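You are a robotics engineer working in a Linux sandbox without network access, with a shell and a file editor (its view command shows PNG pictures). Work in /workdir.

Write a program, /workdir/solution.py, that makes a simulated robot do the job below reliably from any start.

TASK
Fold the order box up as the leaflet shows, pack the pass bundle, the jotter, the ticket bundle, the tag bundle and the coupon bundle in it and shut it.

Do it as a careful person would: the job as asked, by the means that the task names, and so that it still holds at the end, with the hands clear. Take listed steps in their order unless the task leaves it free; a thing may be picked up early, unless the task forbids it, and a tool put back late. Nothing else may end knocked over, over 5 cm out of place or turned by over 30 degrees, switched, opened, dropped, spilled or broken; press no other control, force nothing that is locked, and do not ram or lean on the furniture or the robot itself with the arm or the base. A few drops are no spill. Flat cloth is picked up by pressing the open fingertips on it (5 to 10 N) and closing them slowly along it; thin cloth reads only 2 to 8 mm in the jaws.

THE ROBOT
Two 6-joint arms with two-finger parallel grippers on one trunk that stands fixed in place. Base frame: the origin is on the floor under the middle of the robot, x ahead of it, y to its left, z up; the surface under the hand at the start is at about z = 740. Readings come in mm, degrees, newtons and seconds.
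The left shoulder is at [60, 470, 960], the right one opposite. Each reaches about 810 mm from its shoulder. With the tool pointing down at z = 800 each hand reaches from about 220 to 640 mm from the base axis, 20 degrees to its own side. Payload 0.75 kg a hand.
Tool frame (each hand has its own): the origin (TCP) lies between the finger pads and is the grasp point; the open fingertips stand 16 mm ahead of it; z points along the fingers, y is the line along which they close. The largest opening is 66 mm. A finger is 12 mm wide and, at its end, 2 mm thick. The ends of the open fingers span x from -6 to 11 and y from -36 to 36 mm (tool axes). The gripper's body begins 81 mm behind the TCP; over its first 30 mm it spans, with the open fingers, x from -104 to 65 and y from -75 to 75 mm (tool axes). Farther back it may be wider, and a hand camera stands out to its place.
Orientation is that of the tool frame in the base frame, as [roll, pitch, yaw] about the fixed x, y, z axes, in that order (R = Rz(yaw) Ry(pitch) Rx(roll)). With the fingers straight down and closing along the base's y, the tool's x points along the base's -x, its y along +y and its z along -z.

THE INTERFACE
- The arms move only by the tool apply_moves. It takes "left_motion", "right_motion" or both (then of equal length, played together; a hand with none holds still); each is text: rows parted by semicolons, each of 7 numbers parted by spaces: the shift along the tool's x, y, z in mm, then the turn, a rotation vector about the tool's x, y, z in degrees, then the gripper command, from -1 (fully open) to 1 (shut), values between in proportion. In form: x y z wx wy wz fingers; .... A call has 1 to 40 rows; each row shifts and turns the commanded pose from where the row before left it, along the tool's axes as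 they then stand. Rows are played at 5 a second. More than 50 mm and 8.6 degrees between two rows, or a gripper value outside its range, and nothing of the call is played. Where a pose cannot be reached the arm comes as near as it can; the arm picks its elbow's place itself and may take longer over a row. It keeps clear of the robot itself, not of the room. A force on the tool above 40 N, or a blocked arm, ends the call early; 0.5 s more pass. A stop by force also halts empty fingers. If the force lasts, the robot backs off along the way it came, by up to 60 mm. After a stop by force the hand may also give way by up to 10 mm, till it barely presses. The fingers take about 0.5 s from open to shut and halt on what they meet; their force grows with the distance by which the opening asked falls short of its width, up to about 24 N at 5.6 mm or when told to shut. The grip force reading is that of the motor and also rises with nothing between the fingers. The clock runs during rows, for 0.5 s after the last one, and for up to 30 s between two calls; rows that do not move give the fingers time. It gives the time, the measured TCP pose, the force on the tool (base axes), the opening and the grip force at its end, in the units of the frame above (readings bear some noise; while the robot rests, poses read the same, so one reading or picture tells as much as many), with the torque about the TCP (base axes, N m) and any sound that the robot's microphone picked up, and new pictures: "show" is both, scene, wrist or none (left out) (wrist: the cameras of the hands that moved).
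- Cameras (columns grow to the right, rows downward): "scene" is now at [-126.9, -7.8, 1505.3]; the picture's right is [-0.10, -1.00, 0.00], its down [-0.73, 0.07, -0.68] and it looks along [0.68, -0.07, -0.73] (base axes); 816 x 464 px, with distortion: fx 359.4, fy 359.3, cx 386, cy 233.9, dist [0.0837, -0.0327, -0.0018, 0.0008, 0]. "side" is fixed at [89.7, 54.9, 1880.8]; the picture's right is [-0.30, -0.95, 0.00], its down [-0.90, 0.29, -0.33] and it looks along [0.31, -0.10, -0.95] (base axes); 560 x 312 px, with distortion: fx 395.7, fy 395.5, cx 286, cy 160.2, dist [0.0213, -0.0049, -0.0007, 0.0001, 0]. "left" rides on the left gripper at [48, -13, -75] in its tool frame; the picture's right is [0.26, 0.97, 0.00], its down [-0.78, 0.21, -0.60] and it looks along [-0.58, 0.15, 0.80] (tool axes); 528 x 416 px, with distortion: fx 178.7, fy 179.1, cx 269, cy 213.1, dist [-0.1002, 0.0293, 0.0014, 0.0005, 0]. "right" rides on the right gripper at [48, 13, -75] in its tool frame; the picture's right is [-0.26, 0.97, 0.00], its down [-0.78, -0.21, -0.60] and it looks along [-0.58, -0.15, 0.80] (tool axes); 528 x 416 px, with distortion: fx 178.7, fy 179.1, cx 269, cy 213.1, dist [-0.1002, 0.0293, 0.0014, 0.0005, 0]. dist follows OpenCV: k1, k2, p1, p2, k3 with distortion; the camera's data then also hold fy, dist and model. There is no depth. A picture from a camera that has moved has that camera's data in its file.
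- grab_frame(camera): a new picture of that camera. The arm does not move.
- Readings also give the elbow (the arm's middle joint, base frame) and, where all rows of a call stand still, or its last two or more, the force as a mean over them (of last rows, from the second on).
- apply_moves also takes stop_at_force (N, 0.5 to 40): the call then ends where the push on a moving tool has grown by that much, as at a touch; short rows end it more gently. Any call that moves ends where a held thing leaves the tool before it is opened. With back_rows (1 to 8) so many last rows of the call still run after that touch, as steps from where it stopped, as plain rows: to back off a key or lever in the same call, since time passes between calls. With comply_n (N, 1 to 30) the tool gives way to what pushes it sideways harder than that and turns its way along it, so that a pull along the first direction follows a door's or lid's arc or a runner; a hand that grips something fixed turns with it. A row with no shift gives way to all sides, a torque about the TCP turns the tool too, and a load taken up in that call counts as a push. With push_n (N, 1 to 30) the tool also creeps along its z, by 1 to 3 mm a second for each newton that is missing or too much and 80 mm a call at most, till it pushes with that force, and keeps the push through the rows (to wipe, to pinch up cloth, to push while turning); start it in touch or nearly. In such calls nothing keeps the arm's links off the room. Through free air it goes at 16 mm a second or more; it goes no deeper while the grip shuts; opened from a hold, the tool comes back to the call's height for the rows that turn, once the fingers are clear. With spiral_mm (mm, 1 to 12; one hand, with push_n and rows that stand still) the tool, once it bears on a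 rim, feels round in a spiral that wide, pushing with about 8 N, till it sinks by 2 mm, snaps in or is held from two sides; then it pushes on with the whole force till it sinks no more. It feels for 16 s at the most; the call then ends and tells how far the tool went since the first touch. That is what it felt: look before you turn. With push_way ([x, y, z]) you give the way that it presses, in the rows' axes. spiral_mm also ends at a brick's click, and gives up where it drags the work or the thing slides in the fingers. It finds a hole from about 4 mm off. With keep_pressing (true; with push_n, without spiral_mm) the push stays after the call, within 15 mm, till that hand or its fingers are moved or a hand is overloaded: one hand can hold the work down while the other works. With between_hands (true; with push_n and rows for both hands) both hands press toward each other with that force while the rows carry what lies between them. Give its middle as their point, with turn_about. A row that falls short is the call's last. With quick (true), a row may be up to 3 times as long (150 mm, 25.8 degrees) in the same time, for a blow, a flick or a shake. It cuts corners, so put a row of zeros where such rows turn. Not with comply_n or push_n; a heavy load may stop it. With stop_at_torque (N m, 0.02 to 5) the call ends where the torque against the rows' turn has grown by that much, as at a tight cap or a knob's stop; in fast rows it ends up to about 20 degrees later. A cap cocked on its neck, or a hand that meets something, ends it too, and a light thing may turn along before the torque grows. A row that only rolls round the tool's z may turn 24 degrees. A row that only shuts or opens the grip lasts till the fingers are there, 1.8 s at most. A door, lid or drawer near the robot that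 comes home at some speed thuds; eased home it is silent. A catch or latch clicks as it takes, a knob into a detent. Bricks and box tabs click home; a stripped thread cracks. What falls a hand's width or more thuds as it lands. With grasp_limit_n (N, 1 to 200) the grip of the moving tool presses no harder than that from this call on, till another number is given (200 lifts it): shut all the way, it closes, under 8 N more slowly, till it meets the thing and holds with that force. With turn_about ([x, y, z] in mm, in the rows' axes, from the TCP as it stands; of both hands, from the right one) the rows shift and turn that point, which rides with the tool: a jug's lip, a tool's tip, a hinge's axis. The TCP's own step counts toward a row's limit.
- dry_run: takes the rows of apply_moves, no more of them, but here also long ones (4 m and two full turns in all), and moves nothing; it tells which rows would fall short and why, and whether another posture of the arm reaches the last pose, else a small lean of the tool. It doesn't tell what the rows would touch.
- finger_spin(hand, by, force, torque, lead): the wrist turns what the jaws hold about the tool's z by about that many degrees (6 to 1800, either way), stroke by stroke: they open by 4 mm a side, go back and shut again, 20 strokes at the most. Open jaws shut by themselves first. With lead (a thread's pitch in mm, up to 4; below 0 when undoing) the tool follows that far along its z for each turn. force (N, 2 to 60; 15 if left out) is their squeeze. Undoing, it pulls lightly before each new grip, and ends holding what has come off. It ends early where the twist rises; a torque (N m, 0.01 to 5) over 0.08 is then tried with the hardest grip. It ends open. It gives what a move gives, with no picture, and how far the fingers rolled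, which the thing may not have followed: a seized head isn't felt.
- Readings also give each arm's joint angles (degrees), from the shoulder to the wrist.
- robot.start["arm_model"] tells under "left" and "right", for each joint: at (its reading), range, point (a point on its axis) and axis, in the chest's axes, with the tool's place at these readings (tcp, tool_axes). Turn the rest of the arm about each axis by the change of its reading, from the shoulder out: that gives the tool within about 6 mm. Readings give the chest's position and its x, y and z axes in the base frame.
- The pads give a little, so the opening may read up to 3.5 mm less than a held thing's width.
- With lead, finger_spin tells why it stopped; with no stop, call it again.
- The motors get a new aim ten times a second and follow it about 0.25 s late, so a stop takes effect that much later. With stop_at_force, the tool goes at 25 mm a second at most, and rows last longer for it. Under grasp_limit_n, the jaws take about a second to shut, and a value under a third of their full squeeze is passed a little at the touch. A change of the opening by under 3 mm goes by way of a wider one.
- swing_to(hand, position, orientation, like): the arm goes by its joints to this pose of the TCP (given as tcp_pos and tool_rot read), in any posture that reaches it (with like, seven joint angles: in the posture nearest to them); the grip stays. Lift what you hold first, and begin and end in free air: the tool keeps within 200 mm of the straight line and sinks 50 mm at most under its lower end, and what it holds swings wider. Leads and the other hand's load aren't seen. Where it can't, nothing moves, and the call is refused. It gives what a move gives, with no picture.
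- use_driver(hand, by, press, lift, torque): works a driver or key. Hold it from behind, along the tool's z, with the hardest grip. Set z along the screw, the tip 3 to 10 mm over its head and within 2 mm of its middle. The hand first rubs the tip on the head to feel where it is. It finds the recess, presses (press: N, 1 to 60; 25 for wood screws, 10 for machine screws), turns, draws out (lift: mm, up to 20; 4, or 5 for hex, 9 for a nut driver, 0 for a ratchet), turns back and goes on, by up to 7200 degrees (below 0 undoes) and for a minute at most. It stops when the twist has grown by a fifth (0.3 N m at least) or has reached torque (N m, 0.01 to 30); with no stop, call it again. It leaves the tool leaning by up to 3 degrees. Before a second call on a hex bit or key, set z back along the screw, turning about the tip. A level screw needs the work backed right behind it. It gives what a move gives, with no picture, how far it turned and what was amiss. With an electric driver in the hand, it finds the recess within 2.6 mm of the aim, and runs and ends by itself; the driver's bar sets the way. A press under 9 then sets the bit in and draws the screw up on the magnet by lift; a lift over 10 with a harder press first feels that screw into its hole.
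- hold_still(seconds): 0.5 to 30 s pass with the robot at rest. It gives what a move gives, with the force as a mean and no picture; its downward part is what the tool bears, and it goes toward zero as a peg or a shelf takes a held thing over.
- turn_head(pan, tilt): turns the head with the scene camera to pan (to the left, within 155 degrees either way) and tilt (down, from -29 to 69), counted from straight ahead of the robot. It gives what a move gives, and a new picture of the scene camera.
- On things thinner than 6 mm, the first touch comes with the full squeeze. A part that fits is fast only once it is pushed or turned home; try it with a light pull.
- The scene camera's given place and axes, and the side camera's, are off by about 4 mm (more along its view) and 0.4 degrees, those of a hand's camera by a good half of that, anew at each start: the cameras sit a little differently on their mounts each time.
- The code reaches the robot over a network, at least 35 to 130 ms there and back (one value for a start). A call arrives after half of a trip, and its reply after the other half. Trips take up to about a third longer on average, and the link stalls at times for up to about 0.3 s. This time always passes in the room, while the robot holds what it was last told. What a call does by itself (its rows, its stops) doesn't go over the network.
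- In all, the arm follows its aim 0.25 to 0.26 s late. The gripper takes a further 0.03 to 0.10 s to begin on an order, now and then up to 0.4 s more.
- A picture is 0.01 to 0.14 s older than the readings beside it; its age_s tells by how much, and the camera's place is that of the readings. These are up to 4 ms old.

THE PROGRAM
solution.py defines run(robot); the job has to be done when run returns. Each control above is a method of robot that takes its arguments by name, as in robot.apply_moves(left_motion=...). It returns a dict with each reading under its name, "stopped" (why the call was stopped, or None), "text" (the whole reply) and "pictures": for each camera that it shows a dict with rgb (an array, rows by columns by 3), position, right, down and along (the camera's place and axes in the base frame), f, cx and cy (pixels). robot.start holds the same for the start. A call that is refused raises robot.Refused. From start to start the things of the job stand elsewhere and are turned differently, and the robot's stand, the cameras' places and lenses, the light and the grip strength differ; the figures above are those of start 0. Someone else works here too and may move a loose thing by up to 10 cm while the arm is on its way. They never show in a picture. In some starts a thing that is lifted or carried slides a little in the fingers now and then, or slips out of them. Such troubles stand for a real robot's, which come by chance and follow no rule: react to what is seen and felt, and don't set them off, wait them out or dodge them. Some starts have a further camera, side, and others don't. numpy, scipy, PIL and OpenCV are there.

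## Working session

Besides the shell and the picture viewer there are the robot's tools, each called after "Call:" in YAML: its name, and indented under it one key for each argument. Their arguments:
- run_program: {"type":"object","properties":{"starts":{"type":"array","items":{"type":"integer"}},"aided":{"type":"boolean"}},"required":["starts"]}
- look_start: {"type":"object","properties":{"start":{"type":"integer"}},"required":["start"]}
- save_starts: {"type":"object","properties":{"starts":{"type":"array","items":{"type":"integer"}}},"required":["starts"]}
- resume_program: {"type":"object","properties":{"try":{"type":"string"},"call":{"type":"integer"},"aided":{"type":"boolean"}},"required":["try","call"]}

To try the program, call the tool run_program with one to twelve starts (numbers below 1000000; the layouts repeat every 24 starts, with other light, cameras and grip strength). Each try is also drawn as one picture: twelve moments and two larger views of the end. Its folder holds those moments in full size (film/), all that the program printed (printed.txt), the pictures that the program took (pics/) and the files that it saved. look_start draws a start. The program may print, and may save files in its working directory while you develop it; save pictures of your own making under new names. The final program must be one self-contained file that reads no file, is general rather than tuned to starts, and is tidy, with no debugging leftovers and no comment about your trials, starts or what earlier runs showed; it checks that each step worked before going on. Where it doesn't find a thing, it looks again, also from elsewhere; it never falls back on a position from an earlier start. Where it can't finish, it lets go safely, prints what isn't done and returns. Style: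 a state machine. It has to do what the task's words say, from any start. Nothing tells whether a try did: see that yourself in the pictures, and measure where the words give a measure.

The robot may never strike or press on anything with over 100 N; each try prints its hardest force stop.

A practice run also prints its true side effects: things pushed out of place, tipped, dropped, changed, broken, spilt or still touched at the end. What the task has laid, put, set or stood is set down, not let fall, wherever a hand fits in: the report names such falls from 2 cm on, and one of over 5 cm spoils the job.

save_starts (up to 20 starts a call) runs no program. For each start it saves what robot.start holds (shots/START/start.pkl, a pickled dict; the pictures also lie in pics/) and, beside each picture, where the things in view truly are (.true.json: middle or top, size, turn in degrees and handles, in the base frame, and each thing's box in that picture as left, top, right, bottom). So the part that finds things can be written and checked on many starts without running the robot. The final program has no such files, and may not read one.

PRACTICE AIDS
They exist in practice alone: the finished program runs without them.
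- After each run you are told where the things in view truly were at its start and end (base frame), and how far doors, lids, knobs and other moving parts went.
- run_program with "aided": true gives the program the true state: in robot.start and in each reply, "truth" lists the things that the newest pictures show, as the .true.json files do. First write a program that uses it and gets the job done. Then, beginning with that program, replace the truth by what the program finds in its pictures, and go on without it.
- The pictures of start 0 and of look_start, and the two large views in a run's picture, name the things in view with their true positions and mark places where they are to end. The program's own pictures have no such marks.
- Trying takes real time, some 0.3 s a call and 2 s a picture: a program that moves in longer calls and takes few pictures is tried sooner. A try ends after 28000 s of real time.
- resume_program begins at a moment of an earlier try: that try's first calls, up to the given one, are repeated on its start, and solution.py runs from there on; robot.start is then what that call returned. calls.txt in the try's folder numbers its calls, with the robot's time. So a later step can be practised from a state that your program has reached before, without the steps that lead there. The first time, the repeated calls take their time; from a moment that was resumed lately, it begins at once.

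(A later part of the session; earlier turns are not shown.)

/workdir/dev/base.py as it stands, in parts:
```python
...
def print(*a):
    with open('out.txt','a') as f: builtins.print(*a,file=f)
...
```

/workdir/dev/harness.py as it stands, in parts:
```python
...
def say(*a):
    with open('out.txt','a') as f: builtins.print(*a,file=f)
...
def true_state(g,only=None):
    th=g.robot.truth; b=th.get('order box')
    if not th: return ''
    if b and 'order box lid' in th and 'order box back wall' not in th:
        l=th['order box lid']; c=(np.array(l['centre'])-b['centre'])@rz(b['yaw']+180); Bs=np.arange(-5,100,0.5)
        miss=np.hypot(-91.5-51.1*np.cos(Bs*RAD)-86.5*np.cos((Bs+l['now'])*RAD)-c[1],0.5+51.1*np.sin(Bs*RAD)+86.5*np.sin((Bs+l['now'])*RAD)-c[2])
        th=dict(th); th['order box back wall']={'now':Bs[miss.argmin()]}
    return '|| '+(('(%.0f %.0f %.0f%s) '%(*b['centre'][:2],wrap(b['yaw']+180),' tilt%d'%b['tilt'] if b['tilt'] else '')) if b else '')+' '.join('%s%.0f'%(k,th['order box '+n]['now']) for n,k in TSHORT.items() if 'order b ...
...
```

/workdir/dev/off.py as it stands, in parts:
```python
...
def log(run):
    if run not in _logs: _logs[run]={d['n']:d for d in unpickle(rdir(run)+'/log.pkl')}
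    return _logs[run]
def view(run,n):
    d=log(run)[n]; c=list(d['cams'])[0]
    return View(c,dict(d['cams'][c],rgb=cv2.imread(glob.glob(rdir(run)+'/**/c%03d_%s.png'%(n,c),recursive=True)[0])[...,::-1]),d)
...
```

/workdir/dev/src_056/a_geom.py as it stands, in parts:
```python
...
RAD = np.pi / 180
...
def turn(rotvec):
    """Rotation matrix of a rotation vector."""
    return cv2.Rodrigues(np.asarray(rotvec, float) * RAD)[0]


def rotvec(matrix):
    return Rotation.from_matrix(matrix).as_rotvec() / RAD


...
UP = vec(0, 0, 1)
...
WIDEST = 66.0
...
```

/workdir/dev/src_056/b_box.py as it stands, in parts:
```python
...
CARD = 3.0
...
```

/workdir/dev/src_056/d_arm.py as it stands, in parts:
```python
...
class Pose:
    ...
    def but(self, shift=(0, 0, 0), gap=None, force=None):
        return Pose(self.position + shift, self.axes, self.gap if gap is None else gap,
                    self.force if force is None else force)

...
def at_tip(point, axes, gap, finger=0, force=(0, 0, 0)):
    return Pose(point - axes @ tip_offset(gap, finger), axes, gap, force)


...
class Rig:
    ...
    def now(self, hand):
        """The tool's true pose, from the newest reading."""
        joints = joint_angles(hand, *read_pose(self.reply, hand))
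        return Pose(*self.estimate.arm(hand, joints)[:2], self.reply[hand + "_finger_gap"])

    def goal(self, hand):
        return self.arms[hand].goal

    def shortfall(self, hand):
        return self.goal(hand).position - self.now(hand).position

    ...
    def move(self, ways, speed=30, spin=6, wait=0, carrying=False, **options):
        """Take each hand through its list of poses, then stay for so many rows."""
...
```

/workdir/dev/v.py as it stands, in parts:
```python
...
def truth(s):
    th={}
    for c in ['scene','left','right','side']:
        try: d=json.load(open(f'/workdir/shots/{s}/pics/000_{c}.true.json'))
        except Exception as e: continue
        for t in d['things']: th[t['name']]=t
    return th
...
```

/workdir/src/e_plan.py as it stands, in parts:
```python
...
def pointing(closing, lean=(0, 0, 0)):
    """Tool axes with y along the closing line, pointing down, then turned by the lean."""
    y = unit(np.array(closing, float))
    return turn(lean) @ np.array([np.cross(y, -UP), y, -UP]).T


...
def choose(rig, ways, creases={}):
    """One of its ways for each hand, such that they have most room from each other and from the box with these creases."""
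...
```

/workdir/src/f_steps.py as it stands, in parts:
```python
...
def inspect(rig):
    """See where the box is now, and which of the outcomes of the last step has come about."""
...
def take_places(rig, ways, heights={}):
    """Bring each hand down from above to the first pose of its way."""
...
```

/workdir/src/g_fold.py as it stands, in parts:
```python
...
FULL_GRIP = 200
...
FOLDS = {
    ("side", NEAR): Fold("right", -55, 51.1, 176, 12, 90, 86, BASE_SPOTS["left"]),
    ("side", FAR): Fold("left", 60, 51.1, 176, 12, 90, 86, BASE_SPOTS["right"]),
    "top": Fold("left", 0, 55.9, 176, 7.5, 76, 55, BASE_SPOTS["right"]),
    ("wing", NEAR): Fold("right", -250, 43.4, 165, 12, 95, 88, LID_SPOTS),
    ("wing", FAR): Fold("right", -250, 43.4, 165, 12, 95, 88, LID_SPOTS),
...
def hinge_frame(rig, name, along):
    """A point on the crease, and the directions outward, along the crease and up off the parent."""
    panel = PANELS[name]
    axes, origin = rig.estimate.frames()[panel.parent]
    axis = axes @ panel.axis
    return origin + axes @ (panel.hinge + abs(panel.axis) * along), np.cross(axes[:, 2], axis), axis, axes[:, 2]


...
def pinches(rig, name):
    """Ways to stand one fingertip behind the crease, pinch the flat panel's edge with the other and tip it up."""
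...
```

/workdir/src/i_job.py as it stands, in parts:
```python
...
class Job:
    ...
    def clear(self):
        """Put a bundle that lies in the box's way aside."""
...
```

```bash
cd /workdir && cat src/i_job*; for f in b.py full.py part.py harness.py r.sh q.sh l.py m.py sub.py off.py bt.py; do echo "=== $f"; cat dev/$f; done
```

```text
# -------------------------------------------------------- the state machine

SIDES_PLACE, EARS_PLACE, WINGS_PLACE = vec(412, 35, 0), vec(395, 5, 0), vec(412, 28, 0)
PACKING_PLACE, SHUTTING_PLACE = vec(355, 0, 85), vec(410, 10, 5)

# A stage has a place for the box, a test of what has been seen, and a step that is repeated till the test holds.
Stage = namedtuple("Stage", "title place focus done step tries")


def fold_stage(title, name, place, focus=0):
    def step(rig):
        (fold_over if raised(rig, name) > max(12 - 3 * rig.pinches, 3) else pinch_up)(rig, name)
    return Stage(title, place, focus, lambda rig: raised(rig, name) > FOLDS[name].least, step, 10)


def ear_stage(title, name):
    return Stage(title, EARS_PLACE, 0, lambda rig: rig.estimate.angle(name) > 65, lambda rig: turn_ear(rig, name), 4)


def front_stage():
    def step(rig):
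        (lock_front if rig.estimate.angle("front") > 17 else lift_front)(rig)
    return Stage("lock the front wall", EARS_PLACE, 0, lambda rig: rig.estimate.angle("front") > 82, step, 8)


def pack_stage(name):
    def done(rig):
        bundle, target = rig.bundles.get(name), berth(rig, name)
        if bundle and max(np.linalg.norm((bundle.place - target.place)[:2]), abs(wrap(bundle.place[2] - target.place[2], 180))) < 8:
            rig.packed.append(name)
        return name in rig.packed

    def step(rig):
        rig.bundles.update({packed: berth(rig, packed) for packed in rig.packed})
        find_bundles(rig, [name])
        move_bundle(rig, name, berth(rig, name))
        return "decide"
    return Stage("pack the " + name, PACKING_PLACE, 0, done, step, 12)


STAGES = [
    fold_stage("raise the near side wall", ("side", NEAR), SIDES_PLACE),
    fold_stage("raise the far side wall", ("side", FAR), SIDES_PLACE),
    *[ear_stage("turn in ear %d" % number, name) for number, name in enumerate(EARS, 1)],
    fold_stage("crease the front wall's top", "top", EARS_PLACE),
    front_stage(),
    fold_stage("crease the near wing", ("wing", NEAR), WINGS_PLACE, -120),
    fold_stage("crease the far wing", ("wing", FAR), WINGS_PLACE, -120),
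    fold_stage("crease the lid's flap", "flap", WINGS_PLACE, -120),
    Stage("raise the back wall", WINGS_PLACE, -60, lambda rig: rig.estimate.angle("back") > 36,
          lambda rig: (push_back_up if lid_slope(rig) > 18 else lift_lid)(rig), 6),
    *[pack_stage(name) for name in BUNDLES],
    Stage("shut the lid", SHUTTING_PLACE, 0, lambda rig: lid_slope(rig) > 175, shut_lid, 4),
]


class Job:
    """Each state is a method that gives the name of the next state; trouble leads to "recover"."""

    def __init__(self, rig):
        self.rig = rig
        self.stages = list(STAGES)
        self.calibrated = False
        self.tries = Counter()
        self.trouble = None

    def run(self, state="survey"):
        while state != "end":
            try:
                state = getattr(self, state)()
            except (Trouble, self.rig.robot.Refused) as trouble:
                say("  TROUBLE", self.rig.robot.n, state, trouble)
                self.trouble = trouble
                state = "recover" if self.may_try("recover", 8) else "give_up"

    def may_try(self, what, limit):
        self.tries[what] += 1
        return self.tries[what] <= limit

    def survey(self):
        for hand in HANDS:
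            self.rig.swing(hand, rest_pose(hand))
        search_box(self.rig)
        calibrate(self.rig)
        self.calibrated = True
        mark(self.rig, "cal", len(self.stages))
        return "decide"

    def decide(self):
        while self.stages and self.stages[0].done(self.rig):
            mark(self.rig, self.stages[0].title, len(self.stages) - 1)
            del self.stages[0]
            self.tries.clear()
        if not self.stages:
            return "finish"
        self.rig.focus = self.stages[0].focus
        off = abs(self.stages[0].place - self.rig.estimate.x[PLACE])
        return "clear" if (off > (14, 16, 5)).any() else "work"

    def clear(self):
        """Put a bundle that lies in the box's way aside."""
        rig = self.rig
        loose = [name for name in BUNDLES if name not in rig.packed]
        find_bundles(rig, loose)
        swept = swept_by(rig, [stage.place for stage in self.stages[:-len(BUNDLES) - 1] or self.stages[:1]])
        in_way = [name for name in loose if rig.bundles[name].distance(swept) < CLEARANCE]
        if not in_way:
            return "slide"
        if not self.may_try("clear", 20):
            return "give_up"
        move_bundle(rig, in_way[0], parking_place(rig, in_way[0], swept))
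        return "clear"

    def slide(self):
        if not self.may_try("slide", 6):
            return "give_up"
        (drag_box if lid_slope(self.rig) > 15 else slide_box)(self.rig, self.stages[0].place)
        return "inspect"

    def work(self):
        stage = self.stages[0]
        if not self.may_try("work", stage.tries):
            return "give_up"
        return stage.step(self.rig) or "inspect"

    def inspect(self):
        inspect(self.rig)
        return "decide"

    def recover(self):
        back_off(self.rig)
        return "inspect" if self.calibrated else "survey"

    def finish(self):
        rest(self.rig)
        return "end"

    def give_up(self):
        print("Not done:", "; ".join(stage.title for stage in self.stages), "| last trouble:", self.trouble)
        say("GIVE UP")
        for way_out in (back_off, rest):
            try:
                way_out(self.rig)
            except (Trouble, self.rig.robot.Refused) as trouble:
                print("The hands could not be taken clear:", trouble)
        return "end"


def run(robot):
    Job(Rig(robot)).run()
=== b.py
#!/usr/bin/env python3
"b.py EXP.py [run markname]"
import sys,glob,os,base64; sys.path.insert(0,'/workdir/dev')
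from v import *
res=None
if len(sys.argv)>2:
    d=rundir(sys.argv[2]); ms=[]
    with open(d+'/marks.pkl','rb') as f:
        while True:
            try: ms.append(pickle.load(f))
            except EOFError: break
    m=[m for m in ms if m['name']==sys.argv[3] or str(m['n'])==sys.argv[3]][-1]; res=base64.b64encode(pickle.dumps(m)).decode(); print('resume',os.path.basename(d),m['n'])
src=''.join(open(f).read() for f in sorted(glob.glob('/workdir/src/[a-y]_*.py')))+'RESUME=%r\n'%(res,)+open('/workdir/dev/harness.py').read()+open('/workdir/dev/'+sys.argv[1]).read()
compile(src,'solution.py','exec')
open('/workdir/solution.py','w').write(src)
=== full.py
def experiment(g,st):
    job=Job(g)
    if st: job.stages=job.stages[len(job.stages)-st['memo']-EXTRA:]; job.calibrated=True
    job.run('decide' if st else 'survey')
EXTRA=0
=== part.py
def experiment(g,st):
    job=Job(g)
    if st: job.stages=job.stages[len(job.stages)-st['memo']:]; job.calibrated=True
    job.stages=job.stages[:COUNT]; swept=globals()['swept_by']
    job.run('decide' if st else 'survey')
COUNT=1
=== harness.py
import builtins, pickle, base64, traceback
np.set_printoptions(precision=1,suppress=True,linewidth=200)
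def say(*a):
    with open('out.txt','a') as f: builtins.print(*a,file=f)
VERBOSE=False
SHORT={'front':'F','top':'T','inner':'I','back':'B','lid':'L','flap':'P',('side',-1):'Sn',('side',1):'Sf',('wing',-1):'Wn',('wing',1):'Wf',('ear',-1,1):'Enf',('ear',1,1):'Eff',('ear',-1,-1):'Enb',('ear',1,-1):'Efb'}
TSHORT={'front wall':'F','wall top':'T','inner wall':'I','back wall':'B','lid':'L','lid flap':'P','right side':'Sn','left side':'Sf','right lid wing':'Wn','left lid wing':'Wf','right front ear':'Enf','left front ear':'Eff','right back ear':'Enb','left back ear':'Efb'}
def describe(E): return '(%.0f %.0f %.1f) '%tuple(E.x[:3])+' '.join('%s%.0f'%(k,E.angle(n)) for n,k in SHORT.items() if abs(E.angle(n))>1.5)
def true_state(g,only=None):
    th=g.robot.truth; b=th.get('order box')
    if not th: return ''
    if b and 'order box lid' in th and 'order box back wall' not in th:
        l=th['order box lid']; c=(np.array(l['centre'])-b['centre'])@rz(b['yaw']+180); Bs=np.arange(-5,100,0.5)
        miss=np.hypot(-91.5-51.1*np.cos(Bs*RAD)-86.5*np.cos((Bs+l['now'])*RAD)-c[1],0.5+51.1*np.sin(Bs*RAD)+86.5*np.sin((Bs+l['now'])*RAD)-c[2])
        th=dict(th); th['order box back wall']={'now':Bs[miss.argmin()]}
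    return '|| '+(('(%.0f %.0f %.0f%s) '%(*b['centre'][:2],wrap(b['yaw']+180),' tilt%d'%b['tilt'] if b['tilt'] else '')) if b else '')+' '.join('%s%.0f'%(k,th['order box '+n]['now']) for n,k in TSHORT.items() if 'order box '+n in th and abs(th['order box '+n]['now'])>1.5)
class Logged:
    def __init__(s,robot): s.r=robot; s.start=robot.start; s.Refused=robot.Refused; s.n=0; s.rig=None; s.last=robot.start; s.truth={}
    def __getattr__(s,name):
        fn=getattr(s.r,name)
        def call(**kw):
            r=fn(**kw); s.n+=1
            if 'left_tcp_pos' in r: s.last=r
            d={k:v for k,v in {**s.last,**r}.items() if k!='pictures'}; d['n']=s.n; d['cams']={}; d['call']=name
            for c,p in (r.get('pictures') or {}).items():
                cv2.imwrite('c%03d_%s.png'%(s.n,c),p['rgb'][...,::-1]); d['cams'][c]={k:v for k,v in p.items() if k!='rgb'}
            g=s.rig; d['x']=g.estimate.x.copy(); d['outcomes']=g.outcomes
            if d['cams']: d['cov']=g.estimate.cov.astype(np.float32)
            d['goal']={h:a.goal and vars(a.goal) for h,a in g.arms.items()}; d['cmd']={h:a.command for h,a in g.arms.items()}
            with open('log.pkl','ab') as f: pickle.dump(d,f)
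            extra=[l[:200] for l in r['text'].split('\n') if not l.startswith(('stops so far','t:','left_','right_','chest','head','left joints','right joints','stopped'))]
            if name!='grab_frame' and (VERBOSE or r['stopped'] or extra):
              for h in HANDS:
                if h+'_motion' in kw or kw.get('hand')==h:
                    p,R,_=g.estimate.arm(h,joint_angles(h,*read_pose(r,h))); go=g.arms[h].goal; B=rz(g.estimate.x[2]); o=vec(*g.estimate.x[:2],TABLE)
                    if go: say(s.n,'t%.0f'%r['t'],h[0],'tip',(p+R@tip_offset(0,0)-o)@B,'err',(p-go.position)@B,'%.1f'%np.linalg.norm(rotvec(R@go.axes.T)),'F',np.array(r[h+'_wrist_force'])@B,'gap',r[h+'_finger_gap'],r[h+'_grip_force'],(r['stopped'] or '')[:70],extra or '')
            if r.get('pictures') and 'truth' in r:
                t=r['truth']; th={x['name']:x for x in (t['things'] if isinstance(t,dict) else t)}; s.truth.update(th); b=th.get('order box')
            return r
        return call
def mark(g,name,memo=None):
    st=dict(n=g.robot.n,name=name,x=g.estimate.x,cov=g.estimate.cov,memo=memo,packed=list(g.packed),focus=g.focus,bundles={n:vars(b) for n,b in g.bundles.items()},reply={k:v for k,v in g.reply.items() if k!='pictures'},arms={h:dict(goal=a.goal and vars(a.goal),command=a.command,strain=a.strain,drag=a.drag) for h,a in g.arms.items()})
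    with open('marks.pkl','ab') as f: pickle.dump(st,f)
    say('== MARK',name,'call',g.robot.n,'t',g.reply['t'],describe(g.estimate),true_state(g))
def restore(g):
    st=pickle.loads(base64.b64decode(RESUME)); g.robot.n=st['n']; g.estimate.x=st['x']; g.estimate.cov=st['cov']; g.reply=g.robot.last=st['reply']
    for h,a in st['arms'].items():
        vars(g.arms[h]).update(a); g.arms[h].goal=a['goal'] and Pose(**a['goal'])
    for n,b in st.get('bundles',{}).items(): g.bundles[n]=Bundle(n,b['place'],b['floor'])
    g.packed=st.get('packed',[]); g.focus=st.get('focus',0)
    for a in g.arms.values(): a.adrift=False
    return st
def run(robot):
    L=Logged(robot); g=Rig(L); L.rig=g
    st=restore(g) if RESUME else None
    try: experiment(g,st)
    except Exception: say(traceback.format_exc()[-900:])
def clearance(pl,pr):
    S=[]
    for p in (pl,pr):
        l=np.vstack([hand_spheres(p.gap),(50,0,-80,26)]); S.append(np.c_[p.position+l[:,:3]@p.axes.T,l[:,3]])
    return (np.linalg.norm(S[0][:,None,:3]-S[1][None,:,:3],axis=2)-S[0][:,3:]-S[1][:,3]).min()
def probe(g,cams=('scene','left','right'),tag=''):
    if 'truth' not in g.robot.start: return
    g.robot.truth.clear()
    for c in cams: g.view(c)
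    say('   PROBE',tag,g.robot.n,true_state(g))
def errs(g,name,place):
    t=g.robot.truth.get(name)
    if not t: return ''
    return 'off %s %.0f z%.0f tilt %s'%((place[:2]-t['centre'][:2])@rz(t['yaw'])[:2,:2],wrap(place[2]-t['yaw']),t['centre'][2]-748,t['tilt'])
=== r.sh
#!/bin/bash
# r.sh RUN START [regex] [from] [n]
grep -E "${3:-.}" /workdir/runs/$1_start$2/out.txt | sed -E 's/Enf([6-9][0-9]) Eff[6-9][0-9] Enb[6-9][0-9] Efb[6-9][0-9]/E/g; s/Sn(8[6-9]|9[01]) Sf(8[6-9]|9[01])/SS/g; s/ +/ /g; s/\[ /[/g; s/ \]/]/g; s/ gap [0-9.]+ [0-9.]+ *$//' | tail -n +${4:-1} | head -${5:-60} | cut -c1-190
=== q.sh
#!/bin/bash
# q.sh RUN [regex] [n]: very compact
/workdir/dev/g.sh $1 "${2:-.}" ${3:-80} | sed -E 's/F(8[89]|9[01]) T(8[0-9]|9[0-9]) I(8[0-9]|9[0-9])/FTI/g; s/ +/ /g; s/\[ /[/g; s/ \]/]/g; s/ gap [0-9.]+ [0-9.]+ *$//'
=== l.py
#!/usr/bin/env python3
"l.py RUN from to : logged calls in the box frame"
import sys,glob,pickle
exec(''.join(open(f).read() for f in sorted(glob.glob('/workdir/src/[a-e]_*.py'))))
np.set_printoptions(precision=1,suppress=True,linewidth=200)
d0=sorted(glob.glob('/workdir/runs/%03d_*%s'%(int(sys.argv[1].split(':')[0]),(sys.argv[1].split(':')+[''])[1])))[0]
f=open(d0+'/log.pkl','rb'); E=Estimate(); last={}
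while True:
    try: d=pickle.load(f)
    except EOFError: break
    show=int(sys.argv[2])<=d['n']<=int(sys.argv[3]); E.x=d['x']; B=rz(E.x[2]); o=vec(*E.x[:2],TABLE)
    if d['cams'] and show:
        t=d.get('truth'); th={x['name']:x for x in (t['things'] if isinstance(t,dict) else t)} if t else {}; b=th.get('order box')
        print(d['n'],list(d['cams']),b and (b['centre'],wrap(b['yaw']+180),b['tilt']),{n[10:].replace('right','near').replace('left','far'):x['now'] for n,x in th.items() if 'now' in x and abs(x['now'])>0.3 and abs(x['now']-89.5)>1})
    for h in HANDS:
        go=d['goal'][h]
        if go and show and not d['cams'] and (h not in last or abs(last[h]['position']-go['position']).max()+abs(last[h]['gap']-go['gap'])+abs(last[h]['force']-go['force']).max()>0):
            p,R,_=E.arm(h,joint_angles(h,*read_pose(d,h)))
            print(d['n'],'t%.0f'%d['t'],h[0],'tip',(p+R@tip_offset(0,0)-o)@B,'err',(p-go['position'])@B,'z',R[:,2]@B,'F',np.array(d[h+'_wrist_force'])@B,'gap',d[h+'_finger_gap'],'/%.0f'%go['gap'],d[h+'_grip_force'],(d['stopped'] or '')[:60],' '.join(l for l in d['text'].split('\n') if 'heard' in l))
        last[h]=go
=== m.py
#!/usr/bin/env python3
"""m.py RUN name1 name2 ... : montage; scene pics are cropped"""
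import sys,glob,os
from PIL import Image, ImageDraw
run=sys.argv[1]
d=sorted(glob.glob(f'/workdir/runs/{int(run):03d}_*'))[0] if run.isdigit() else run
crop=(230,130,610,400); ims=[]; cols=3; S=(528,416)
for n in sorted(sys.argv[2:],key=lambda a:"=" not in a):
    if n.startswith('crop='): crop=tuple(map(int,n[5:].split(','))); continue
    if n.startswith('cols='): cols=int(n[5:]); continue
    if n.startswith('size='): S=tuple(map(int,n[5:].split(','))); continue
    k=n.rstrip('slrd'); 
    for ch in n[len(k):]:
        cam={'s':'scene','l':'left','r':'right','d':'side'}[ch]
        f=(glob.glob(f'{d}/**/c{int(k):03d}_{cam}.png',recursive=True)+['none'])[0]
        if not os.path.exists(f): print('no',f); continue
        im=Image.open(f).convert('RGB')
        if cam=='scene': im=im.crop(crop)
        elif cam in('left','right'): im=im.rotate(180)
        im=im.resize(S,Image.LANCZOS).point(lambda v:int(255*(v/255)**0.8))
        ImageDraw.Draw(im).text((3,3),f'{k} {cam}',fill=(255,0,0)); ims.append(im)
W=Image.new('RGB',(S[0]*min(cols,len(ims)),S[1]*((len(ims)+cols-1)//cols)))
for i,im in enumerate(ims): W.paste(im,(i%cols*S[0],i//cols*S[1]))
W.save('/workdir/pics/m.png')
=== sub.py
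def sub(f,a,b):
    f='/workdir/'+f; s=open(f).read(); assert a in s,(f,a); open(f,'w').write(s.replace(a,b))
def between(f,a,b,new):
    f='/workdir/'+f; s=open(f).read(); i=s.index(a); j=s.index(b,i+1) if b else len(s); open(f,'w').write(s[:i]+new+s[j:])
=== off.py
"offline helper: exec this, then g=load(run,mark)"
import sys,glob,pickle,os; sys.path.insert(0,'/workdir/dev')
exec(''.join(open(f).read() for f in sorted(glob.glob('/workdir/src/[a-y]_*.py'))))
np.set_printoptions(precision=1,suppress=True,linewidth=200)
say=print
def probe(*a,**k): pass
def mark(*a,**k): pass
class Dummy: start={}; n=0
def rdir(run): 
    run=str(run); return sorted(glob.glob('/workdir/runs/%03d_*%s'%(int(run.split(':')[0]),(run.split(':')+[''])[1])))[0]
def unpickle(f):
    out=[]
    with open(f,'rb') as f:
        while True:
            try: out.append(pickle.load(f))
            except EOFError: return out
def load(run,name):
    st=[m for m in unpickle(rdir(run)+'/marks.pkl') if m['name']==name or m['n']==name][-1]
    g=Rig(Dummy()); g.estimate.x=st['x']; g.estimate.cov=st['cov']; g.reply=st['reply']; g.packed=st['packed']; return g
def parts(g,hand,poses):
    body=spheres_of(poses,fingers=False); x,y,z,r=body.T
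    deck=np.hypot(np.maximum(x-PLATE_X,0),np.maximum(z-PLATE_Z,0))-r
    leaf=np.maximum((LEAFLET_X+0.55*(z-TABLE)-x)*0.87,abs(y)-LEAFLET_Y)-r
    m=[reach_margin(hand,p.position,p.axes) for p in poses]; k=int(np.argmin(m))
    return 'deck %.0f leaf %.0f table %.0f card %.0f reach %.1f @%d %s'%(deck.min(),leaf.min(),(z-TABLE-r).min(),gap_between(body,card_spheres(g.estimate.frames())),m[k],k,joint_angles(hand,poses[k].position,poses[k].axes).round())
_logs={}
def log(run):
    if run not in _logs: _logs[run]={d['n']:d for d in unpickle(rdir(run)+'/log.pkl')}
    return _logs[run]
def view(run,n):
    d=log(run)[n]; c=list(d['cams'])[0]
    return View(c,dict(d['cams'][c],rgb=cv2.imread(glob.glob(rdir(run)+'/**/c%03d_%s.png'%(n,c),recursive=True)[0])[...,::-1]),d)
def est(run,n):
    E=Estimate(); d=log(run)[n]; E.x=d['x'].copy(); E.cov=d['cov'].astype(float); E.cov=(E.cov+E.cov.T)/2; return E
def inspections(run):
    L=log(run); cam=lambda n:list(L[n]['cams']) if n in L else []
    return [n for n in L if (cam(n),cam(n+1),cam(n+2))==(['scene'],['left'],['right'])]
def draw(E,v,scale=1.5):
    im=cv2.resize(np.ascontiguousarray(v.rgb[...,::-1]),None,fx=scale,fy=scale,interpolation=cv2.INTER_CUBIC)
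    _,_,px,ac=E.outline(v,E.x,np.zeros(6),3); off,found=E.edge_offsets(v,px,ac,3)
    for p,o,f in zip(px,off,found): cv2.circle(im,tuple(np.int32((p+0.5)*scale-0.5)),1,(0,255,0) if f and abs(o)<1.5 else (0,0,255),-1)
    return im
=== bt.py
"bt.py RUN:start [from]: bundles in the box frame whenever they change"
exec(open('/workdir/dev/off.py').read())
last={}; box=None
for n,d in log(sys.argv[1]).items():
    t=d.get('truth')
    if not t or not d['cams']: continue
    th={x['name']:x for x in (t['things'] if isinstance(t,dict) else t)}; box=th.get('order box',box)
    for name in BUNDLES:
        if name in th and box and n>=int((sys.argv+[0])[2]):
            p=np.r_[(np.array(th[name]['centre'])-box['centre'])@rz(box['yaw']+180),wrap(th[name]['yaw']-box['yaw'],180)].round()
            if abs(p[:2]).max()<100 and (name not in last or abs(p-last[name])[:3].max()>2): print(n,name[:4],p,end='; '); last[name]=p
print()
```

```bash
cd /workdir && python3 dev/bt.py 58:33 440; python3 dev/l.py 58:33 528 560 | cut -c1-200; dev/r.sh 058 33 "see|slid|down|touch|transfer|MARK|TROUBLE" 1 200 | tail -50
```

```text
469 pass [ 38.  23.  75. -90.]; 475 pass [ 40.  26.  10. -90.]; 484 jott [39. 23. 75. 89.]; 490 jott [39. 22. 26. 89.]; 499 tick [-41.  23.  70. -89.]; 505 tick [-41.  23.  10. -89.]; 514 tag  [-41.  31.  74. -90.]; 520 tag  [-43.  30.  26. -90.]; 527 tick [-43.  22.  59. -89.]; 527 tag  [-43.  31.  75. -90.]; 529 tick [-41.  13.  60. -90.]; 529 tag  [-42.  21.  76.  89.]; 535 tick [-44.  15.  10.  89.]; 535 tag  [-44.  23.  26.  88.]; 548 coup [ -5. -54.  71.  -1.]; 554 tag  [-46.  34.  26. -87.]; 554 coup [ -5. -53.  10.   0.]; 
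528 t915 r tip [-42.   22.   66.5] err [-0.   0.1 -2.1] z [-0. -0. -1.] F [-6.6  2.7 -0.4] gap 44.2 /36 27.1  
529 ['scene'] ([356.0, -2.0, 741.0], 85.0, 0) {'wall top': 85.6, 'inner wall': 93.6, 'near back ear': 84.4, 'back wall': 35.9}
530 t916 r tip [-42.4  21.8  41.5] err [-0.3 -0.2 -2. ] z [-0. -0. -1.] F [ 1.4 -0.2  1.2] gap 44.2 /36 27.2  
531 t917 r tip [-41.8  21.6  26.1] err [ 0.2 -0.4 -2.4] z [-0. -0. -1.] F [ 2.1 -0.5  1.1] gap 44.2 /36 26.9  
532 t918 r tip [-44.7  23.2  16.6] err [-2.4  1.2 -4.8] z [-0.  0. -1.] F [ 0.8 -0.   2.7] gap 44.2 /36 27.1  
533 t919 r tip [-43.4  22.5  18.2] err [-1.3  0.4 -3.3] z [-0.  0. -1.] F [-0.4 -0.  -3. ] gap 51.2 /51 0.1  
534 t922 r tip [-42.3  21.8  93.7] err [-0.2 -0.2 -3.8] z [-0.  0. -1.] F [-0.1 -0.7 -3.7] gap 65.5 /66 0.1  
535 ['right'] ([356.0, -2.0, 741.0], 85.0, 0) {'wall top': 85.6, 'inner wall': 93.6, 'near back ear': 84.4, 'back wall': 35.9}
536 t928 r tip [-314.3 -321.5   36.5] err [-3.1 -0.9 -2. ] z [ 0.1 -0.5 -0.9] F [ 0.  -1.2  2.3] gap 13.5 /14 0.1  
537 t930 r tip [-314.  -322.    18.9] err [-2.9 -1.4  0.4] z [ 0.2 -0.5 -0.9] F [ 1.7 -4.8 10.8] gap 13.5 /14 0.1  
538 t932 r tip [-341.2 -255.9   19. ] err [-2.2  0.4  0.5] z [ 0.1 -0.5 -0.9] F [ 3.9 -9.   9.1] gap 13.5 /14 0.0  
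539 t934 r tip [-339.9 -255.2   45.1] err [-1.   1.1 -3.4] z [ 0.2 -0.5 -0.9] F [-0.3 -0.3 -3.8] gap 13.5 /14 0.0  
540 t936 r tip [-340.8 -254.    82.9] err [-2.3  3.9 -6.3] z [ 0.1 -0.3 -0.9] F [-1.5  4.2  0.3] gap 66.0 /66 0.1  
541 ['right'] ([356.0, -2.0, 741.0], 85.0, 0) {'near back ear': 84.4, 'lid': 5.1, 'lid flap': 53.7, 'back wall': 35.9, 'far lid wing': 95.9}
542 t937 r tip [-340.1 -258.8   28.6] err [-0.7  0.4 -0.6] z [ 0.1 -0.3 -0.9] F [ 1.  -1.2  2.3] gap 55.0 /55 0.0  
543 t939 r tip [-340.1 -258.2    2.3] err [-0.6  0.9  2.1] z [ 0.1 -0.3 -0.9] F [-3.5  8.8 10.9] gap 55.0 /55 0.1  
544 t941 r tip [-340.6 -258.3    3. ] err [-1.1  0.9 -1.8] z [ 0.1 -0.3 -0.9] F [ 1.3 -5.3 -0.4] gap 38.8 /31 32.5  
545 t946 r tip [-176.6   -8.8   30. ] err [-1.5  0.7 -2.5] z [ 0.3 -0.1 -1. ] F [-3.6  3.1  1.8] gap 38.8 /31 32.3  
546 ['right'] ([356.0, -2.0, 741.0], 85.0, 0) {'near back ear': 84.4, 'inner wall': 93.6, 'wall top': 85.6, 'back wall': 35.9, 'far back ear': 85.1}
547 t949 r tip [ -4.3 -54.3  66.4] err [-1.2 -1.3 -2.1] z [ 0.3 -0.  -0.9] F [-6.1  4.5  0.1] gap 38.8 /31 32.6  
548 ['scene'] ([356.0, -2.0, 741.0], 85.0, 0) {'back wall': 35.9, 'near back ear': 84.4, 'far back ear': 85.1, 'lid': 5.1, 'wall top': 85.6, 'inner wall': 93.6}
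549 t950 r tip [ -5.2 -53.3  25.3] err [-2.  -0.3 -3.9] z [ 0.3  0.  -0.9] F [-0.5 -0.1  1.2] gap 38.8 /31 33.1  
550 t951 r tip [ -4.  -52.6   9.2] err [-0.7  0.3 -5. ] z [ 0.3  0.  -0.9] F [-6.4  3.6  2.3] gap 38.8 /31 32.3  
551 t952 r tip [ -3.7 -53.4   5.2] err [-0.5 -0.4 -2. ] z [ 0.3  0.  -0.9] F [ 0.4 -0.2  6.4] gap 38.8 /31 32.6  
552 t953 r tip [ -2.1 -52.9   5.9] err [ 1.1  0.1 -1.3] z [ 0.3 -0.  -0.9] F [-1.5  0.8 -3.1] gap 45.8 /46 0.1  
553 t956 r tip [ -2.1 -52.8  94.9] err [ 1.   0.3 -4.3] z [ 0.3 -0.  -0.9] F [ 0.5 -0.  -4.3] gap 65.5 /66 0.0  
554 ['right'] ([357.0, -1.0, 741.0], 85.0, 0) {'near back ear': 84.4, 'back wall': 35.6, 'far back ear': 85.0, 'lid': 4.9, 'wall top': 85.6, 'inner wall': 93.6}
555 t962 r tip [-430.4  -14.2  262.6] err [-0.2 -0.3 -1.4] z [-0. -0. -1.] F [ 1.1 -1.4 -3.9] gap 65.5 /66 0.1  
556 t967 l tip [-1.8 88.1 68.1] err [ 1.2 -0.1  0.1] z [ 0.  0. -1.] F [-0.3  0.1  2.7] gap 29.8 /30 0.1  
557 ['scene'] ([357.0, -1.0, 741.0], 85.0, 0) {'wall top': 85.6, 'inner wall': 93.6, 'far back ear': 85.0, 'near back ear': 84.4}
558 t969 l tip [-1.9 87.8 37.3] err [ 1.  -0.4 -0.7] z [ 0.  0. -1.] F [ 1.5 -0.2  1.6] gap 29.8 /30 0.0  
559 t971 l tip [-1.8 87.8 37. ] err [ 1.1 -0.4 -1. ] z [ 0.  0. -1.] F [2.7 1.6 5.9] gap 8.5 /0 32.3  
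560 ['scene'] ([356.0, -1.0, 741.0], 85.0, 0) {'wall top': 86.0, 'inner wall': 94.5, 'far back ear': 85.0, 'near back ear': 84.4}
 slid -1.8
 down [-1.5 0.5 -0.8]
 see pass bundle left [335.9 42.4 -5.7] 0.88 rival 0.74 [0.13, 0.88] off [1.6 2.5] -1 z3 tilt 0
== MARK pack the pass bundle call 475 t 829.3 (356 -1 84.3) F89 T81 I91 B37 L9 P54 Sn90 Sf92 Wn98 Wf98 E || (356 -2 85) F90 T86 I94 B36 SS Wn90 Wf96 E
 transfer jotter left 12
 see jotter left [473. 412. 24.] 0.64 rival 0.14 [0.64, 0.15] off [0.5 -1.3] 0 z0 tilt 0
 transfer jotter left 12
 touch 0.6 [-0.5, -0.4, 8.4]
 see jotter left [368.7 176.1 4.6] 0.34 rival 0.11 [0.34, 0.2] off [1.8 2.] 1 z31 tilt 0
 slid 0.0
 down [-0.4 -0.1 -1.1]
 see jotter left [338.9 41.4 -5.7] 0.75 rival 0.40 [0.1, 0.75] off [0.6 2.5] 0 z19 tilt 0
== MARK pack the jotter call 490 t 852.8 (356 -1 84.3) F89 T81 I91 B37 L9 P54 Sn90 Sf92 Wn98 Wf98 E || (356 -2 85) F90 T86 I94 B36 L5 SS Wn90 Wf96 E
 transfer ticket bundle right 11
 see ticket bundle right [330. -431. -172.] 0.70 rival 0.20 [0.7, 0.26] off [0.2 1.] -1 z0 tilt 0
 transfer ticket bundle right 11
 touch 0.5 [-2.8, -1.9, 15.2]
 see ticket bundle right [329.5 -181.8 -178.4] 0.68 rival 0.07 [0.68, 0.01] off [0.4 -2.3] 1 z28 tilt 1
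 slid 0.0
 down [-0.6 0.4 0.4]
 see ticket bundle right [330.8 -40.2 -183.7] 0.85 rival 0.25 [0.1, 0.85] off [-0.8 -0.8] 0 z3 tilt 0
== MARK pack the ticket bundle call 505 t 876.3 (356 -1 84.3) F89 T81 I91 B37 L9 P54 Sn90 Sf92 Wn98 Wf98 E || (356 -2 85) F90 T86 I94 B36 L5 SS Wn90 Wf96 E
 transfer tag bundle right 11
 see tag bundle right [446. -431. 4.] 0.84 rival 0.24 [0.84, 0.07] off [2. -0.2] -1 z0 tilt 0
 transfer tag bundle right 11
 touch 0.2 [-1.9, -1.2, 10.0]
 see tag bundle right [336.3 -182.5 -2.2] 0.72 rival 0.21 [0.72, 0.01] off [6.3 -0.3] -0 z31 tilt 1
 slid -6.0
 down [-1.1 -1.3 -2.2]
 see tag bundle right [321.8 -41.2 -5.7] 0.71 rival 0.04 [0.13, 0.71] off [-0.3 0.8] -1 z19 tilt 0
 transfer tag bundle right 12
 see tag bundle right [321.8 -41.2 -4.] 0.70 rival 0.04 [0.18, 0.7] off [-0.3 0.8] 1 z19 tilt 0
 transfer tag bundle right 12
 touch -2.6 [0.4, 1.5, 3.1]
 see tag bundle right [315.7 -28.6 -6.1] 0.34 rival 0.14 [0.34, 0.28] off [-6.4 12.9] -1 z68 tilt 0
 slid 0.0
 down [-1.4 -2.3 -4.8]
 see tag bundle right [325.8 -42.2 -5.7] 0.56 rival 0.06 [0.05, 0.56] off [-3.4 1.4] 1 z19 tilt 0
== MARK pack the tag bundle call 535 t 921.5 (356 -1 84.3) F89 T81 I91 B37 L9 P54 Sn90 Sf92 Wn98 Wf98 E || (356 -2 85) F90 T86 I94 B36 L5 P54 SS Wn90 Wf96 E
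 transfer coupon bundle right -13
 transfer coupon bundle right 7
 see coupon bundle right [578.3 -364.3 10.] 0.73 rival 0.32 [0.73, 0.06] off [1.1 -1.5] 0 z0 tilt 0
 transfer coupon bundle right 7
 touch 0.6 [-9.1, -2.6, 10.9]
 see coupon bundle right [348.1 -177.8 59.1] 0.57 rival 0.16 [0.57, 0.02] off [2.1 -1.1] 2 z28 tilt 2
 slid -1.9
 down [0.3 -0.5 -2.]
 see coupon bundle right [410.3 -7.8 84.3] 0.65 rival 0.26 [0.11, 0.65] off [3.3 -1.] -1 z3 tilt 0
== MARK pack the coupon bundle call 554 t 955.8 (356 -1 84.3) F89 T81 I91 B37 L9 P54 Sn90 Sf92 Wn98 Wf98 E || (357 -1 85) F90 T86 I94 B36 L5 P54 SS Wn90 Wf96 E
== MARK shut the lid call 587 t 1024.5 (412 11 5.6) F89 T81 I91 B87 L91 P87 Sn90 Sf92 Wn98 Wf98 E || (412 9 6) F90 T86 I94 B88 L93 P87 Wn90 Enf90 Eff90 Enb91
```

```bash
cd /workdir && cat > dev/u.py <<'E'
exec(open('/workdir/dev/off.py').read())
from collections import Counter
C=Counter()
for r in ('58:24','58:28','58:32','58:33','59','57'):
    for n,d in log(r).items():
        for l in d['text'].split('\n'):
            if 'heard' in l: C[(d['call'],l)]+=1
for k,v in C.items(): print(v,k)
E
python3 dev/u.py; cat dev/fake.py | head -60; for s in 24 28 29 30 32 33; do echo "-- $s"; dev/r.sh 058 $s "pinch|tipped" 1 60 | paste - - - | cut -c1-170; done
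```

```text
2 ('apply_moves', 'heard: click, click')
import glob,sys,pickle
exec(''.join(open(f).read() for f in sorted(glob.glob('/workdir/src/[a-y]_*.py'))))
np.set_printoptions(precision=1,suppress=True,linewidth=200)
say=print; probe=mark=lambda *a,**k:None
confirm_box=lambda rig:None
class FakeRig(Rig):
    def __init__(s,place,angles):
        class R: start={}; Refused=KeyError
        super().__init__(R); s.estimate.x[PLACE]=place
        for n,a in angles.items(): s.estimate.x[slot(n)]=a
        for h in HANDS: s.arms[h].restart(rest_pose(h)); s.arms[h].adrift=False
        s.reply={h+k:v for h in HANDS for k,v in (('_finger_gap',3),('_grip_force',0),('_wrist_force',0))}; s.worst=99; s.near=999
    def now(s,h): return s.goal(h)
    def move(s,ways,speed=30,spin=6,wait=0,carrying=False,**o):
        routes={h:s.arms[h].route(p,speed,spin) for h,p in ways.items()}
        for h,r in routes.items():
            m=[reach_margin(h,p.position,p.axes) for p in r]; k=int(np.argmin(m))
            if m[k]<3: print('   TIGHT',h,round(m[k],1),r[k].tip(),joint_angles(h,r[k].position,r[k].axes),sys._getframe(1).f_code.co_name)
            s.worst=min(s.worst,m[k])
        for h,r in routes.items():
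            fn=sys._getframe(1).f_code.co_name
            if lid_slope(s)>8 and fn in('travel','put_bundle','take_bundle'):
                e=card_room(h,r,lid_spheres(s.estimate)); s.room=min(getattr(s,'room',99),e); f=freedom(h,r)
                if e<15 or f<0: print('   ROOM',h,round(e),round(f),fn,sys._getframe(1).f_lineno,end=' ')
        for k in range(max(map(len,routes.values()))):
            for h,r in routes.items(): s.arms[h].goal=r[min(k,len(r)-1)]
            s.near=min(s.near,gap_between(*[spheres_of([s.goal(h)]) for h in HANDS]))
WALLS={('side',-1):88,('side',1):88,**{e:84 for e in EARS}}
-- 24
 pinch ('side', -1) [0.7 1.2 0.5]	 pinched [1.5 1.5 0.6] 56.6 11.9	 tipped 49.3 6.7
 PROBE tipped 82 || (411 28 3) Sn39	 pinch ('side', -1) [-0.6 -1.4 0.4]	 pinched [0.5 -0.5 0.4] 55.0 10.9
 tipped 45.4 6.7	 PROBE tipped 93 || (413 29 3) Sn54	 pinch ('side', 1) [-0.1 -0.5 0.2]
 pinched [-1.3 -1.1 0.1] 58.1 11.8	 tipped 42.6 0.1	 PROBE tipped 118 || (419 32 4) Sn92 Sf3 Enb-35
 pinch ('side', 1) [-0.4 -0.2 -0.1]	 pinched [-1.4 -0.7 -0.1] 57.6 12.1	 tipped 47.8 11.9
 PROBE tipped 139 || (407 29 3) Sf39 Enb-35		
-- 28
 pinch ('side', -1) [-0.4 0.6 -0.2]	 pinched [1.7 0.9 0.] 56.8 9.7	 tipped 52.2 6.9
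 PROBE tipped 68 || (415 34 0) Sn42	 pinch ('side', 1) [-1.2 -0.2 0.7]	 pinched [-0.4 -1. 0.8] 55.4 10.0
 tipped 45.3 0.1	 PROBE tipped 93 || (417 38 0) Sn91 Enb-34	 pinch ('side', 1) [-1.6 0.3 0.6]
 pinched [-1.1 0.5 0.7] 56.1 9.9	 tipped 50.1 5.0	 PROBE tipped 104 || (414 39 1) Sf41 Enb-34
 pinch top [0. -0.6 0.4]	 pinched [0.8 -0.6 0.3] 60.0 5.6	 tipped 56.4 5.9
 PROBE tipped 191 || (395 6 0) T30 I15 Sn84 Sf88 Enf80 Eff84 Enb80	 pinch top [-0.5 -0.2 0.2]	 pinched [-0.1 -0.2 0.4] 59.3 5.5
 tipped 55.9 5.1	 PROBE tipped 202 || (395 5 0) T37 I14 Sn84 Sf88 Enf80 Eff84 Enb80	 pinch ('wing', -1) [1.1 1.2 1.7]
 pinched [2. 1.9 1.9] 50.4 9.4	 tipped 44.4 6.7	 PROBE tipped 323 || (407 26 -2) F90 T70 I108 Wn45 Enf90 Enb79
 pinch ('wing', 1) [0.3 0.2 3.]	 pinched [0.3 0.4 3.] 50.8 9.3	 tipped 35.0 0.0
 PROBE tipped 348 || (408 28 -1) F90 T70 I106 Sn88 Wf6 Efb84	 pinch ('wing', 1) [1. 1.6 3.1]	 pinched [0.5 1.7 3.2] 50.6 9.2
 tipped 41.9 5.1	 PROBE tipped 359 || (404 28 -3) F90 T70 I105 Sn88 Wf43 Efb84	 pinch flap [1.9 1.9 2.7]
 pinched [2.9 2. 2.6] 47.8 9.4	 tipped 35.9 0.0	 PROBE tipped 384 || (402 26 -3) F89 T72 I101 Sn88 Wn92 Wf95
 pinch flap [2.5 1.7 2.8]	 pinched [3.2 1.5 2.7] 48.5 10.0	 tipped 35.2 0.1
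 PROBE tipped 395 || (402 25 -3) F89 T73 I100 Sn88 Wn92 Wf95	 pinch flap [2.2 1.5 2.4]	 pinched [2.7 1.2 2.5] 48.3 9.9
 tipped 35.6 0.1	 PROBE tipped 406 || (402 25 -3) F89 T73 I98 P3 Sn88 Wn92 Wf95	 pinch flap [2.3 1.4 2.5]
 pinched [3. 1.6 2.4] 48.1 8.4	 tipped 41.4 5.7	 PROBE tipped 431 || (403 27 -4) F89 T76 I94 P44 Sn88 Wn92 Wf95 Eff90
-- 29
-- 30
 pinch ('side', -1) [1.2 0.8 0.6]	 pinched [0.7 1.1 0.6] 55.1 9.3	 tipped 51.5 7.1
 PROBE tipped 110 || (414 49 -3) Sn41	 pinch ('side', 1) [-1.3 -0.5 0.3]	 pinched [-1.2 -0.5 0.4] 55.1 9.6
 tipped 40.0 0.1	 PROBE tipped 145 || (413 34 2) Sf14 Enb-31	 pinch top [-1.4 -0.7 0.2]
 pinched [-1. -1. 0.5] 60.1 6.3	 tipped 56.5 7.4	 PROBE tipped 231 || (400 8 1) T29 I15 Sn84 Sf92 Enf-30 Eff84 Enb79
 pinch top [0.3 -0.7 0.3]	 pinched [0.7 -0.1 0.3] 58.0 8.7	 tipped 55.4 6.2
 PROBE tipped 242 || (401 6 1) T36 I14 Sn84 Sf92 Enf-30 Eff84 Enb79	 pinch ('wing', -1) [1. 0.1 0.6]	 pinched [0.7 0.5 0.8] 48.6 9.2
 tipped 40.3 0.0	 PROBE tipped 324 || (412 32 0 tilt1) F89 T77 I92 Sn78 Enb79	 pinch ('wing', -1) [0.5 1. 0.9]
 pinched [0.2 1.1 0.7] 49.0 9.5	 tipped 36.7 0.0	 PROBE tipped 335 || (412 32 0 tilt1) F89 T78 I90 Sn77 Wn3 Enb79
 pinch ('wing', -1) [0.7 0.2 0.9]	 pinched [0.6 0.7 0.8] 48.6 10.0	 tipped 43.9 6.3
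 PROBE tipped 346 || (412 32 0 tilt1) F89 T79 I89 Sn77 Wn46 Enb79		
-- 32
 pinch ('side', -1) [-0.4 -1.5 -0.7]	 pinched [1.5 -1.3 -0.4] 56.5 12.0	 pinch ('side', -1) [-0.6 1.1 -0.6]
 pinched [0.9 1.7 -0.2] 54.4 10.5	 tipped 46.1 7.6	 PROBE tipped 85 || (403 30 -1) Sn53
 pinch ('side', 1) [-2.9 -0.5 -1.9]	 pinched [-1.9 -1.3 -1.5] 53.3 11.2	 tipped 40.0 0.2
 PROBE tipped 110 || (404 34 0) Sf9 Enb-29	 pinch top [-0.3 0.3 -1.]	 pinched [0.2 -0.4 -0.6] 60.8 4.9
 tipped 58.0 5.7	 PROBE tipped 197 || (391 2 -1) T30 I15 Sn85 Sf87 Enf79 Eff83 Enb80	 pinch top [0.2 0.1 -0.9]
 pinched [0.2 -2.9 -0.6] 64.4 5.7	 tipped 57.6 5.9	 PROBE tipped 208 || (392 2 -1) T38 I14 Sn85 Sf87 Enf79 Eff83 Enb80
 pinch ('wing', -1) [-0.4 0.8 0.8]	 pinched [1.1 1.1 1.] 51.8 11.1	 tipped 42.8 6.2
 PROBE tipped 329 || (409 24 -2) T77 I93 Sn89 Wn42 Enf90 Enb80	 pinch ('wing', 1) [1.2 1.2 1.2]	 pinched [0.6 1.1 1.4] 51.8 11.3
 tipped 38.9 0.0	 PROBE tipped 354 || (412 24 -2) T64 I50 Sn89 Enf87 Efb83	 pinch ('wing', 1) [-0.4 0.6 1.2]
 pinched [-0.5 0.4 1.3] 50.0 12.3	 tipped 34.6 0.0	 PROBE tipped 365 || (411 23 -2) T64 I50 Sn89 Enf87 Efb83
 pinch ('wing', 1) [1.5 -0.1 1.4]	 pinched [0.8 -0.1 1.3] 52.6 11.1	 tipped 34.2 0.0
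 PROBE tipped 376 || (411 22 -2) T64 I50 Sn89 Enf87 Efb83	 pinch ('wing', 1) [1.1 0.1 1.5]	 pinched [0.2 0.2 1.4] 51.1 10.9
 tipped 34.6 0.1	 PROBE tipped 387 || (410 22 -2) T64 I50 Sn89 Wf5 Enf87 Efb83	 pinch flap [0.6 0.8 1.1]
 pinched [0.7 1.2 1.] 49.7 11.9	 tipped 40.0 4.8	 PROBE tipped 436 || (407 27 -3) F49 T64 I51 P39 Sn89 Wn92 Wf93 Enf86
-- 33
 pinch ('side', -1) [0.9 -0. 0.4]	 pinched [1. 0.3 0.4] 56.0 9.1	 tipped 51.5 6.9
 PROBE tipped 92 || (408 34 1) Sn42	 pinch ('side', 1) [0.1 0.7 0.6]	 pinched [0.2 0.4 0.7] 56.0 9.4
 tipped 51.5 6.3	 PROBE tipped 117 || (410 36 3) Sf41 Enb-32	 pinch top [0.2 -1.2 0.8]
 pinched [0.2 -1.4 0.9] 60.0 7.4	 tipped 56.5 7.5	 PROBE tipped 204 || (396 4 1) T24 I21 Sn85 Sf92 Enf79 Eff83 Enb80
 pinch ('wing', -1) [1.1 1.1 0.5]	 pinched [0.8 0.9 0.7] 49.8 9.8	 tipped 36.8 0.2
 PROBE tipped 325 || (408 25 0) F90 T94 I85 Wn2 Enf90 Enb79	 pinch ('wing', -1) [0. 1. 0.7]	 pinched [0.6 1.4 1.] 50.2 10.1
 tipped 45.8 6.6	 PROBE tipped 336 || (409 26 0) T94 I85 Sn90 Wn46 Enf90 Enb79	 pinch ('wing', 1) [0.9 1.6 0.8]
 pinched [0.1 1.6 0.6] 51.5 9.3	 tipped 37.0 0.0	 PROBE tipped 375 || (406 29 1) F90 T94 I85 Wf18 Enf90 Efb83
 pinch flap [0.6 1. 0.8]	 pinched [0.8 1.1 0.9] 50.2 9.9	 tipped 44.8 6.2
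 PROBE tipped 400 || (405 29 0) F90 T94 I85 P45 Sn90 Wn101 Wf96 Enf90		
```

```bash
cd /workdir && cat > dev/p1.py <<'E'
def experiment(g,st):
    name=NAME; fold=FOLDS[name]; hand=fold.hand
    inset = 6.0 if fold.width > 50 else 8.0
    span = fold.width + inset
    best=choose(g,{hand:pinches(g,name)})[hand]
    k=[i for i,(c,p) in enumerate(pinches(g,name)) if np.allclose(p[0].axes,best[0].axes)][0]
    flip=(1,-1)[k//5]; pitch=(0,8,-8,16,-16)[k%5]; say('flip',flip,'pitch',pitch)
    for t0,sq in [(-2.2,12),(-3.2,12),(-4.2,12),(-5.2,12),(-1.2,12),(-2.2,7.5),(-3.2,7.5),(-4.2,7.5),(-2.2,12),(-3.2,12),(-4.2,12)]:
        hinge,out,axis,_=hinge_frame(g,name,fold.along)
        foot = hinge - out * inset + UP * (CARD / 2 + 5 * abs(np.sin(pitch * RAD)))
        def pose(tilt, gap, force=0, height=0):
            axes = turn(axis * tilt) @ pointing(out * flip, out * pitch)
            return at_tip(foot + UP * height, axes, min(gap, WIDEST), -flip, (0, 0, -force))
        take_places(g,{hand:[pose(t0,span+5,19)]})
        z=g.shortfall(hand)[2]; ang=rotvec(g.now(hand).axes@g.goal(hand).axes.T)@axis; tq=np.array(g.reply[hand+'_torque'])@axis
        p=pose(t0,span-7,19).but(out*3); g.move({hand:[p.but(gap=p.gap-8)]},wait=2,grasp_limit_n=sq)
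        a=(g.reply[hand+'_finger_gap'],g.reply[hand+'_grip_force'])
        p=pose(9,span-7,19).but(out*2.5); g.move({hand:[p.but(gap=p.gap-8)]})
        b=(g.reply[hand+'_finger_gap'],g.reply[hand+'_grip_force'])
        g.robot.truth.clear(); g.view(hand)
        say('tilt',t0,'sq',sq,'z %.1f ang %.2f tq %.2f'%(z,ang,tq),a,b,true_state(g))
        g.move({hand:[pose(3,span+7,5),pose(3,span+7,0,20)]},grasp_limit_n=FULL_GRIP)
        g.outcomes=[{name:2}]; inspect(g)
NAME=('wing',1)
E
python3 dev/b.py p1.py 58:32 "crease the near wing"
```

```text
resume 058_start32 348
```

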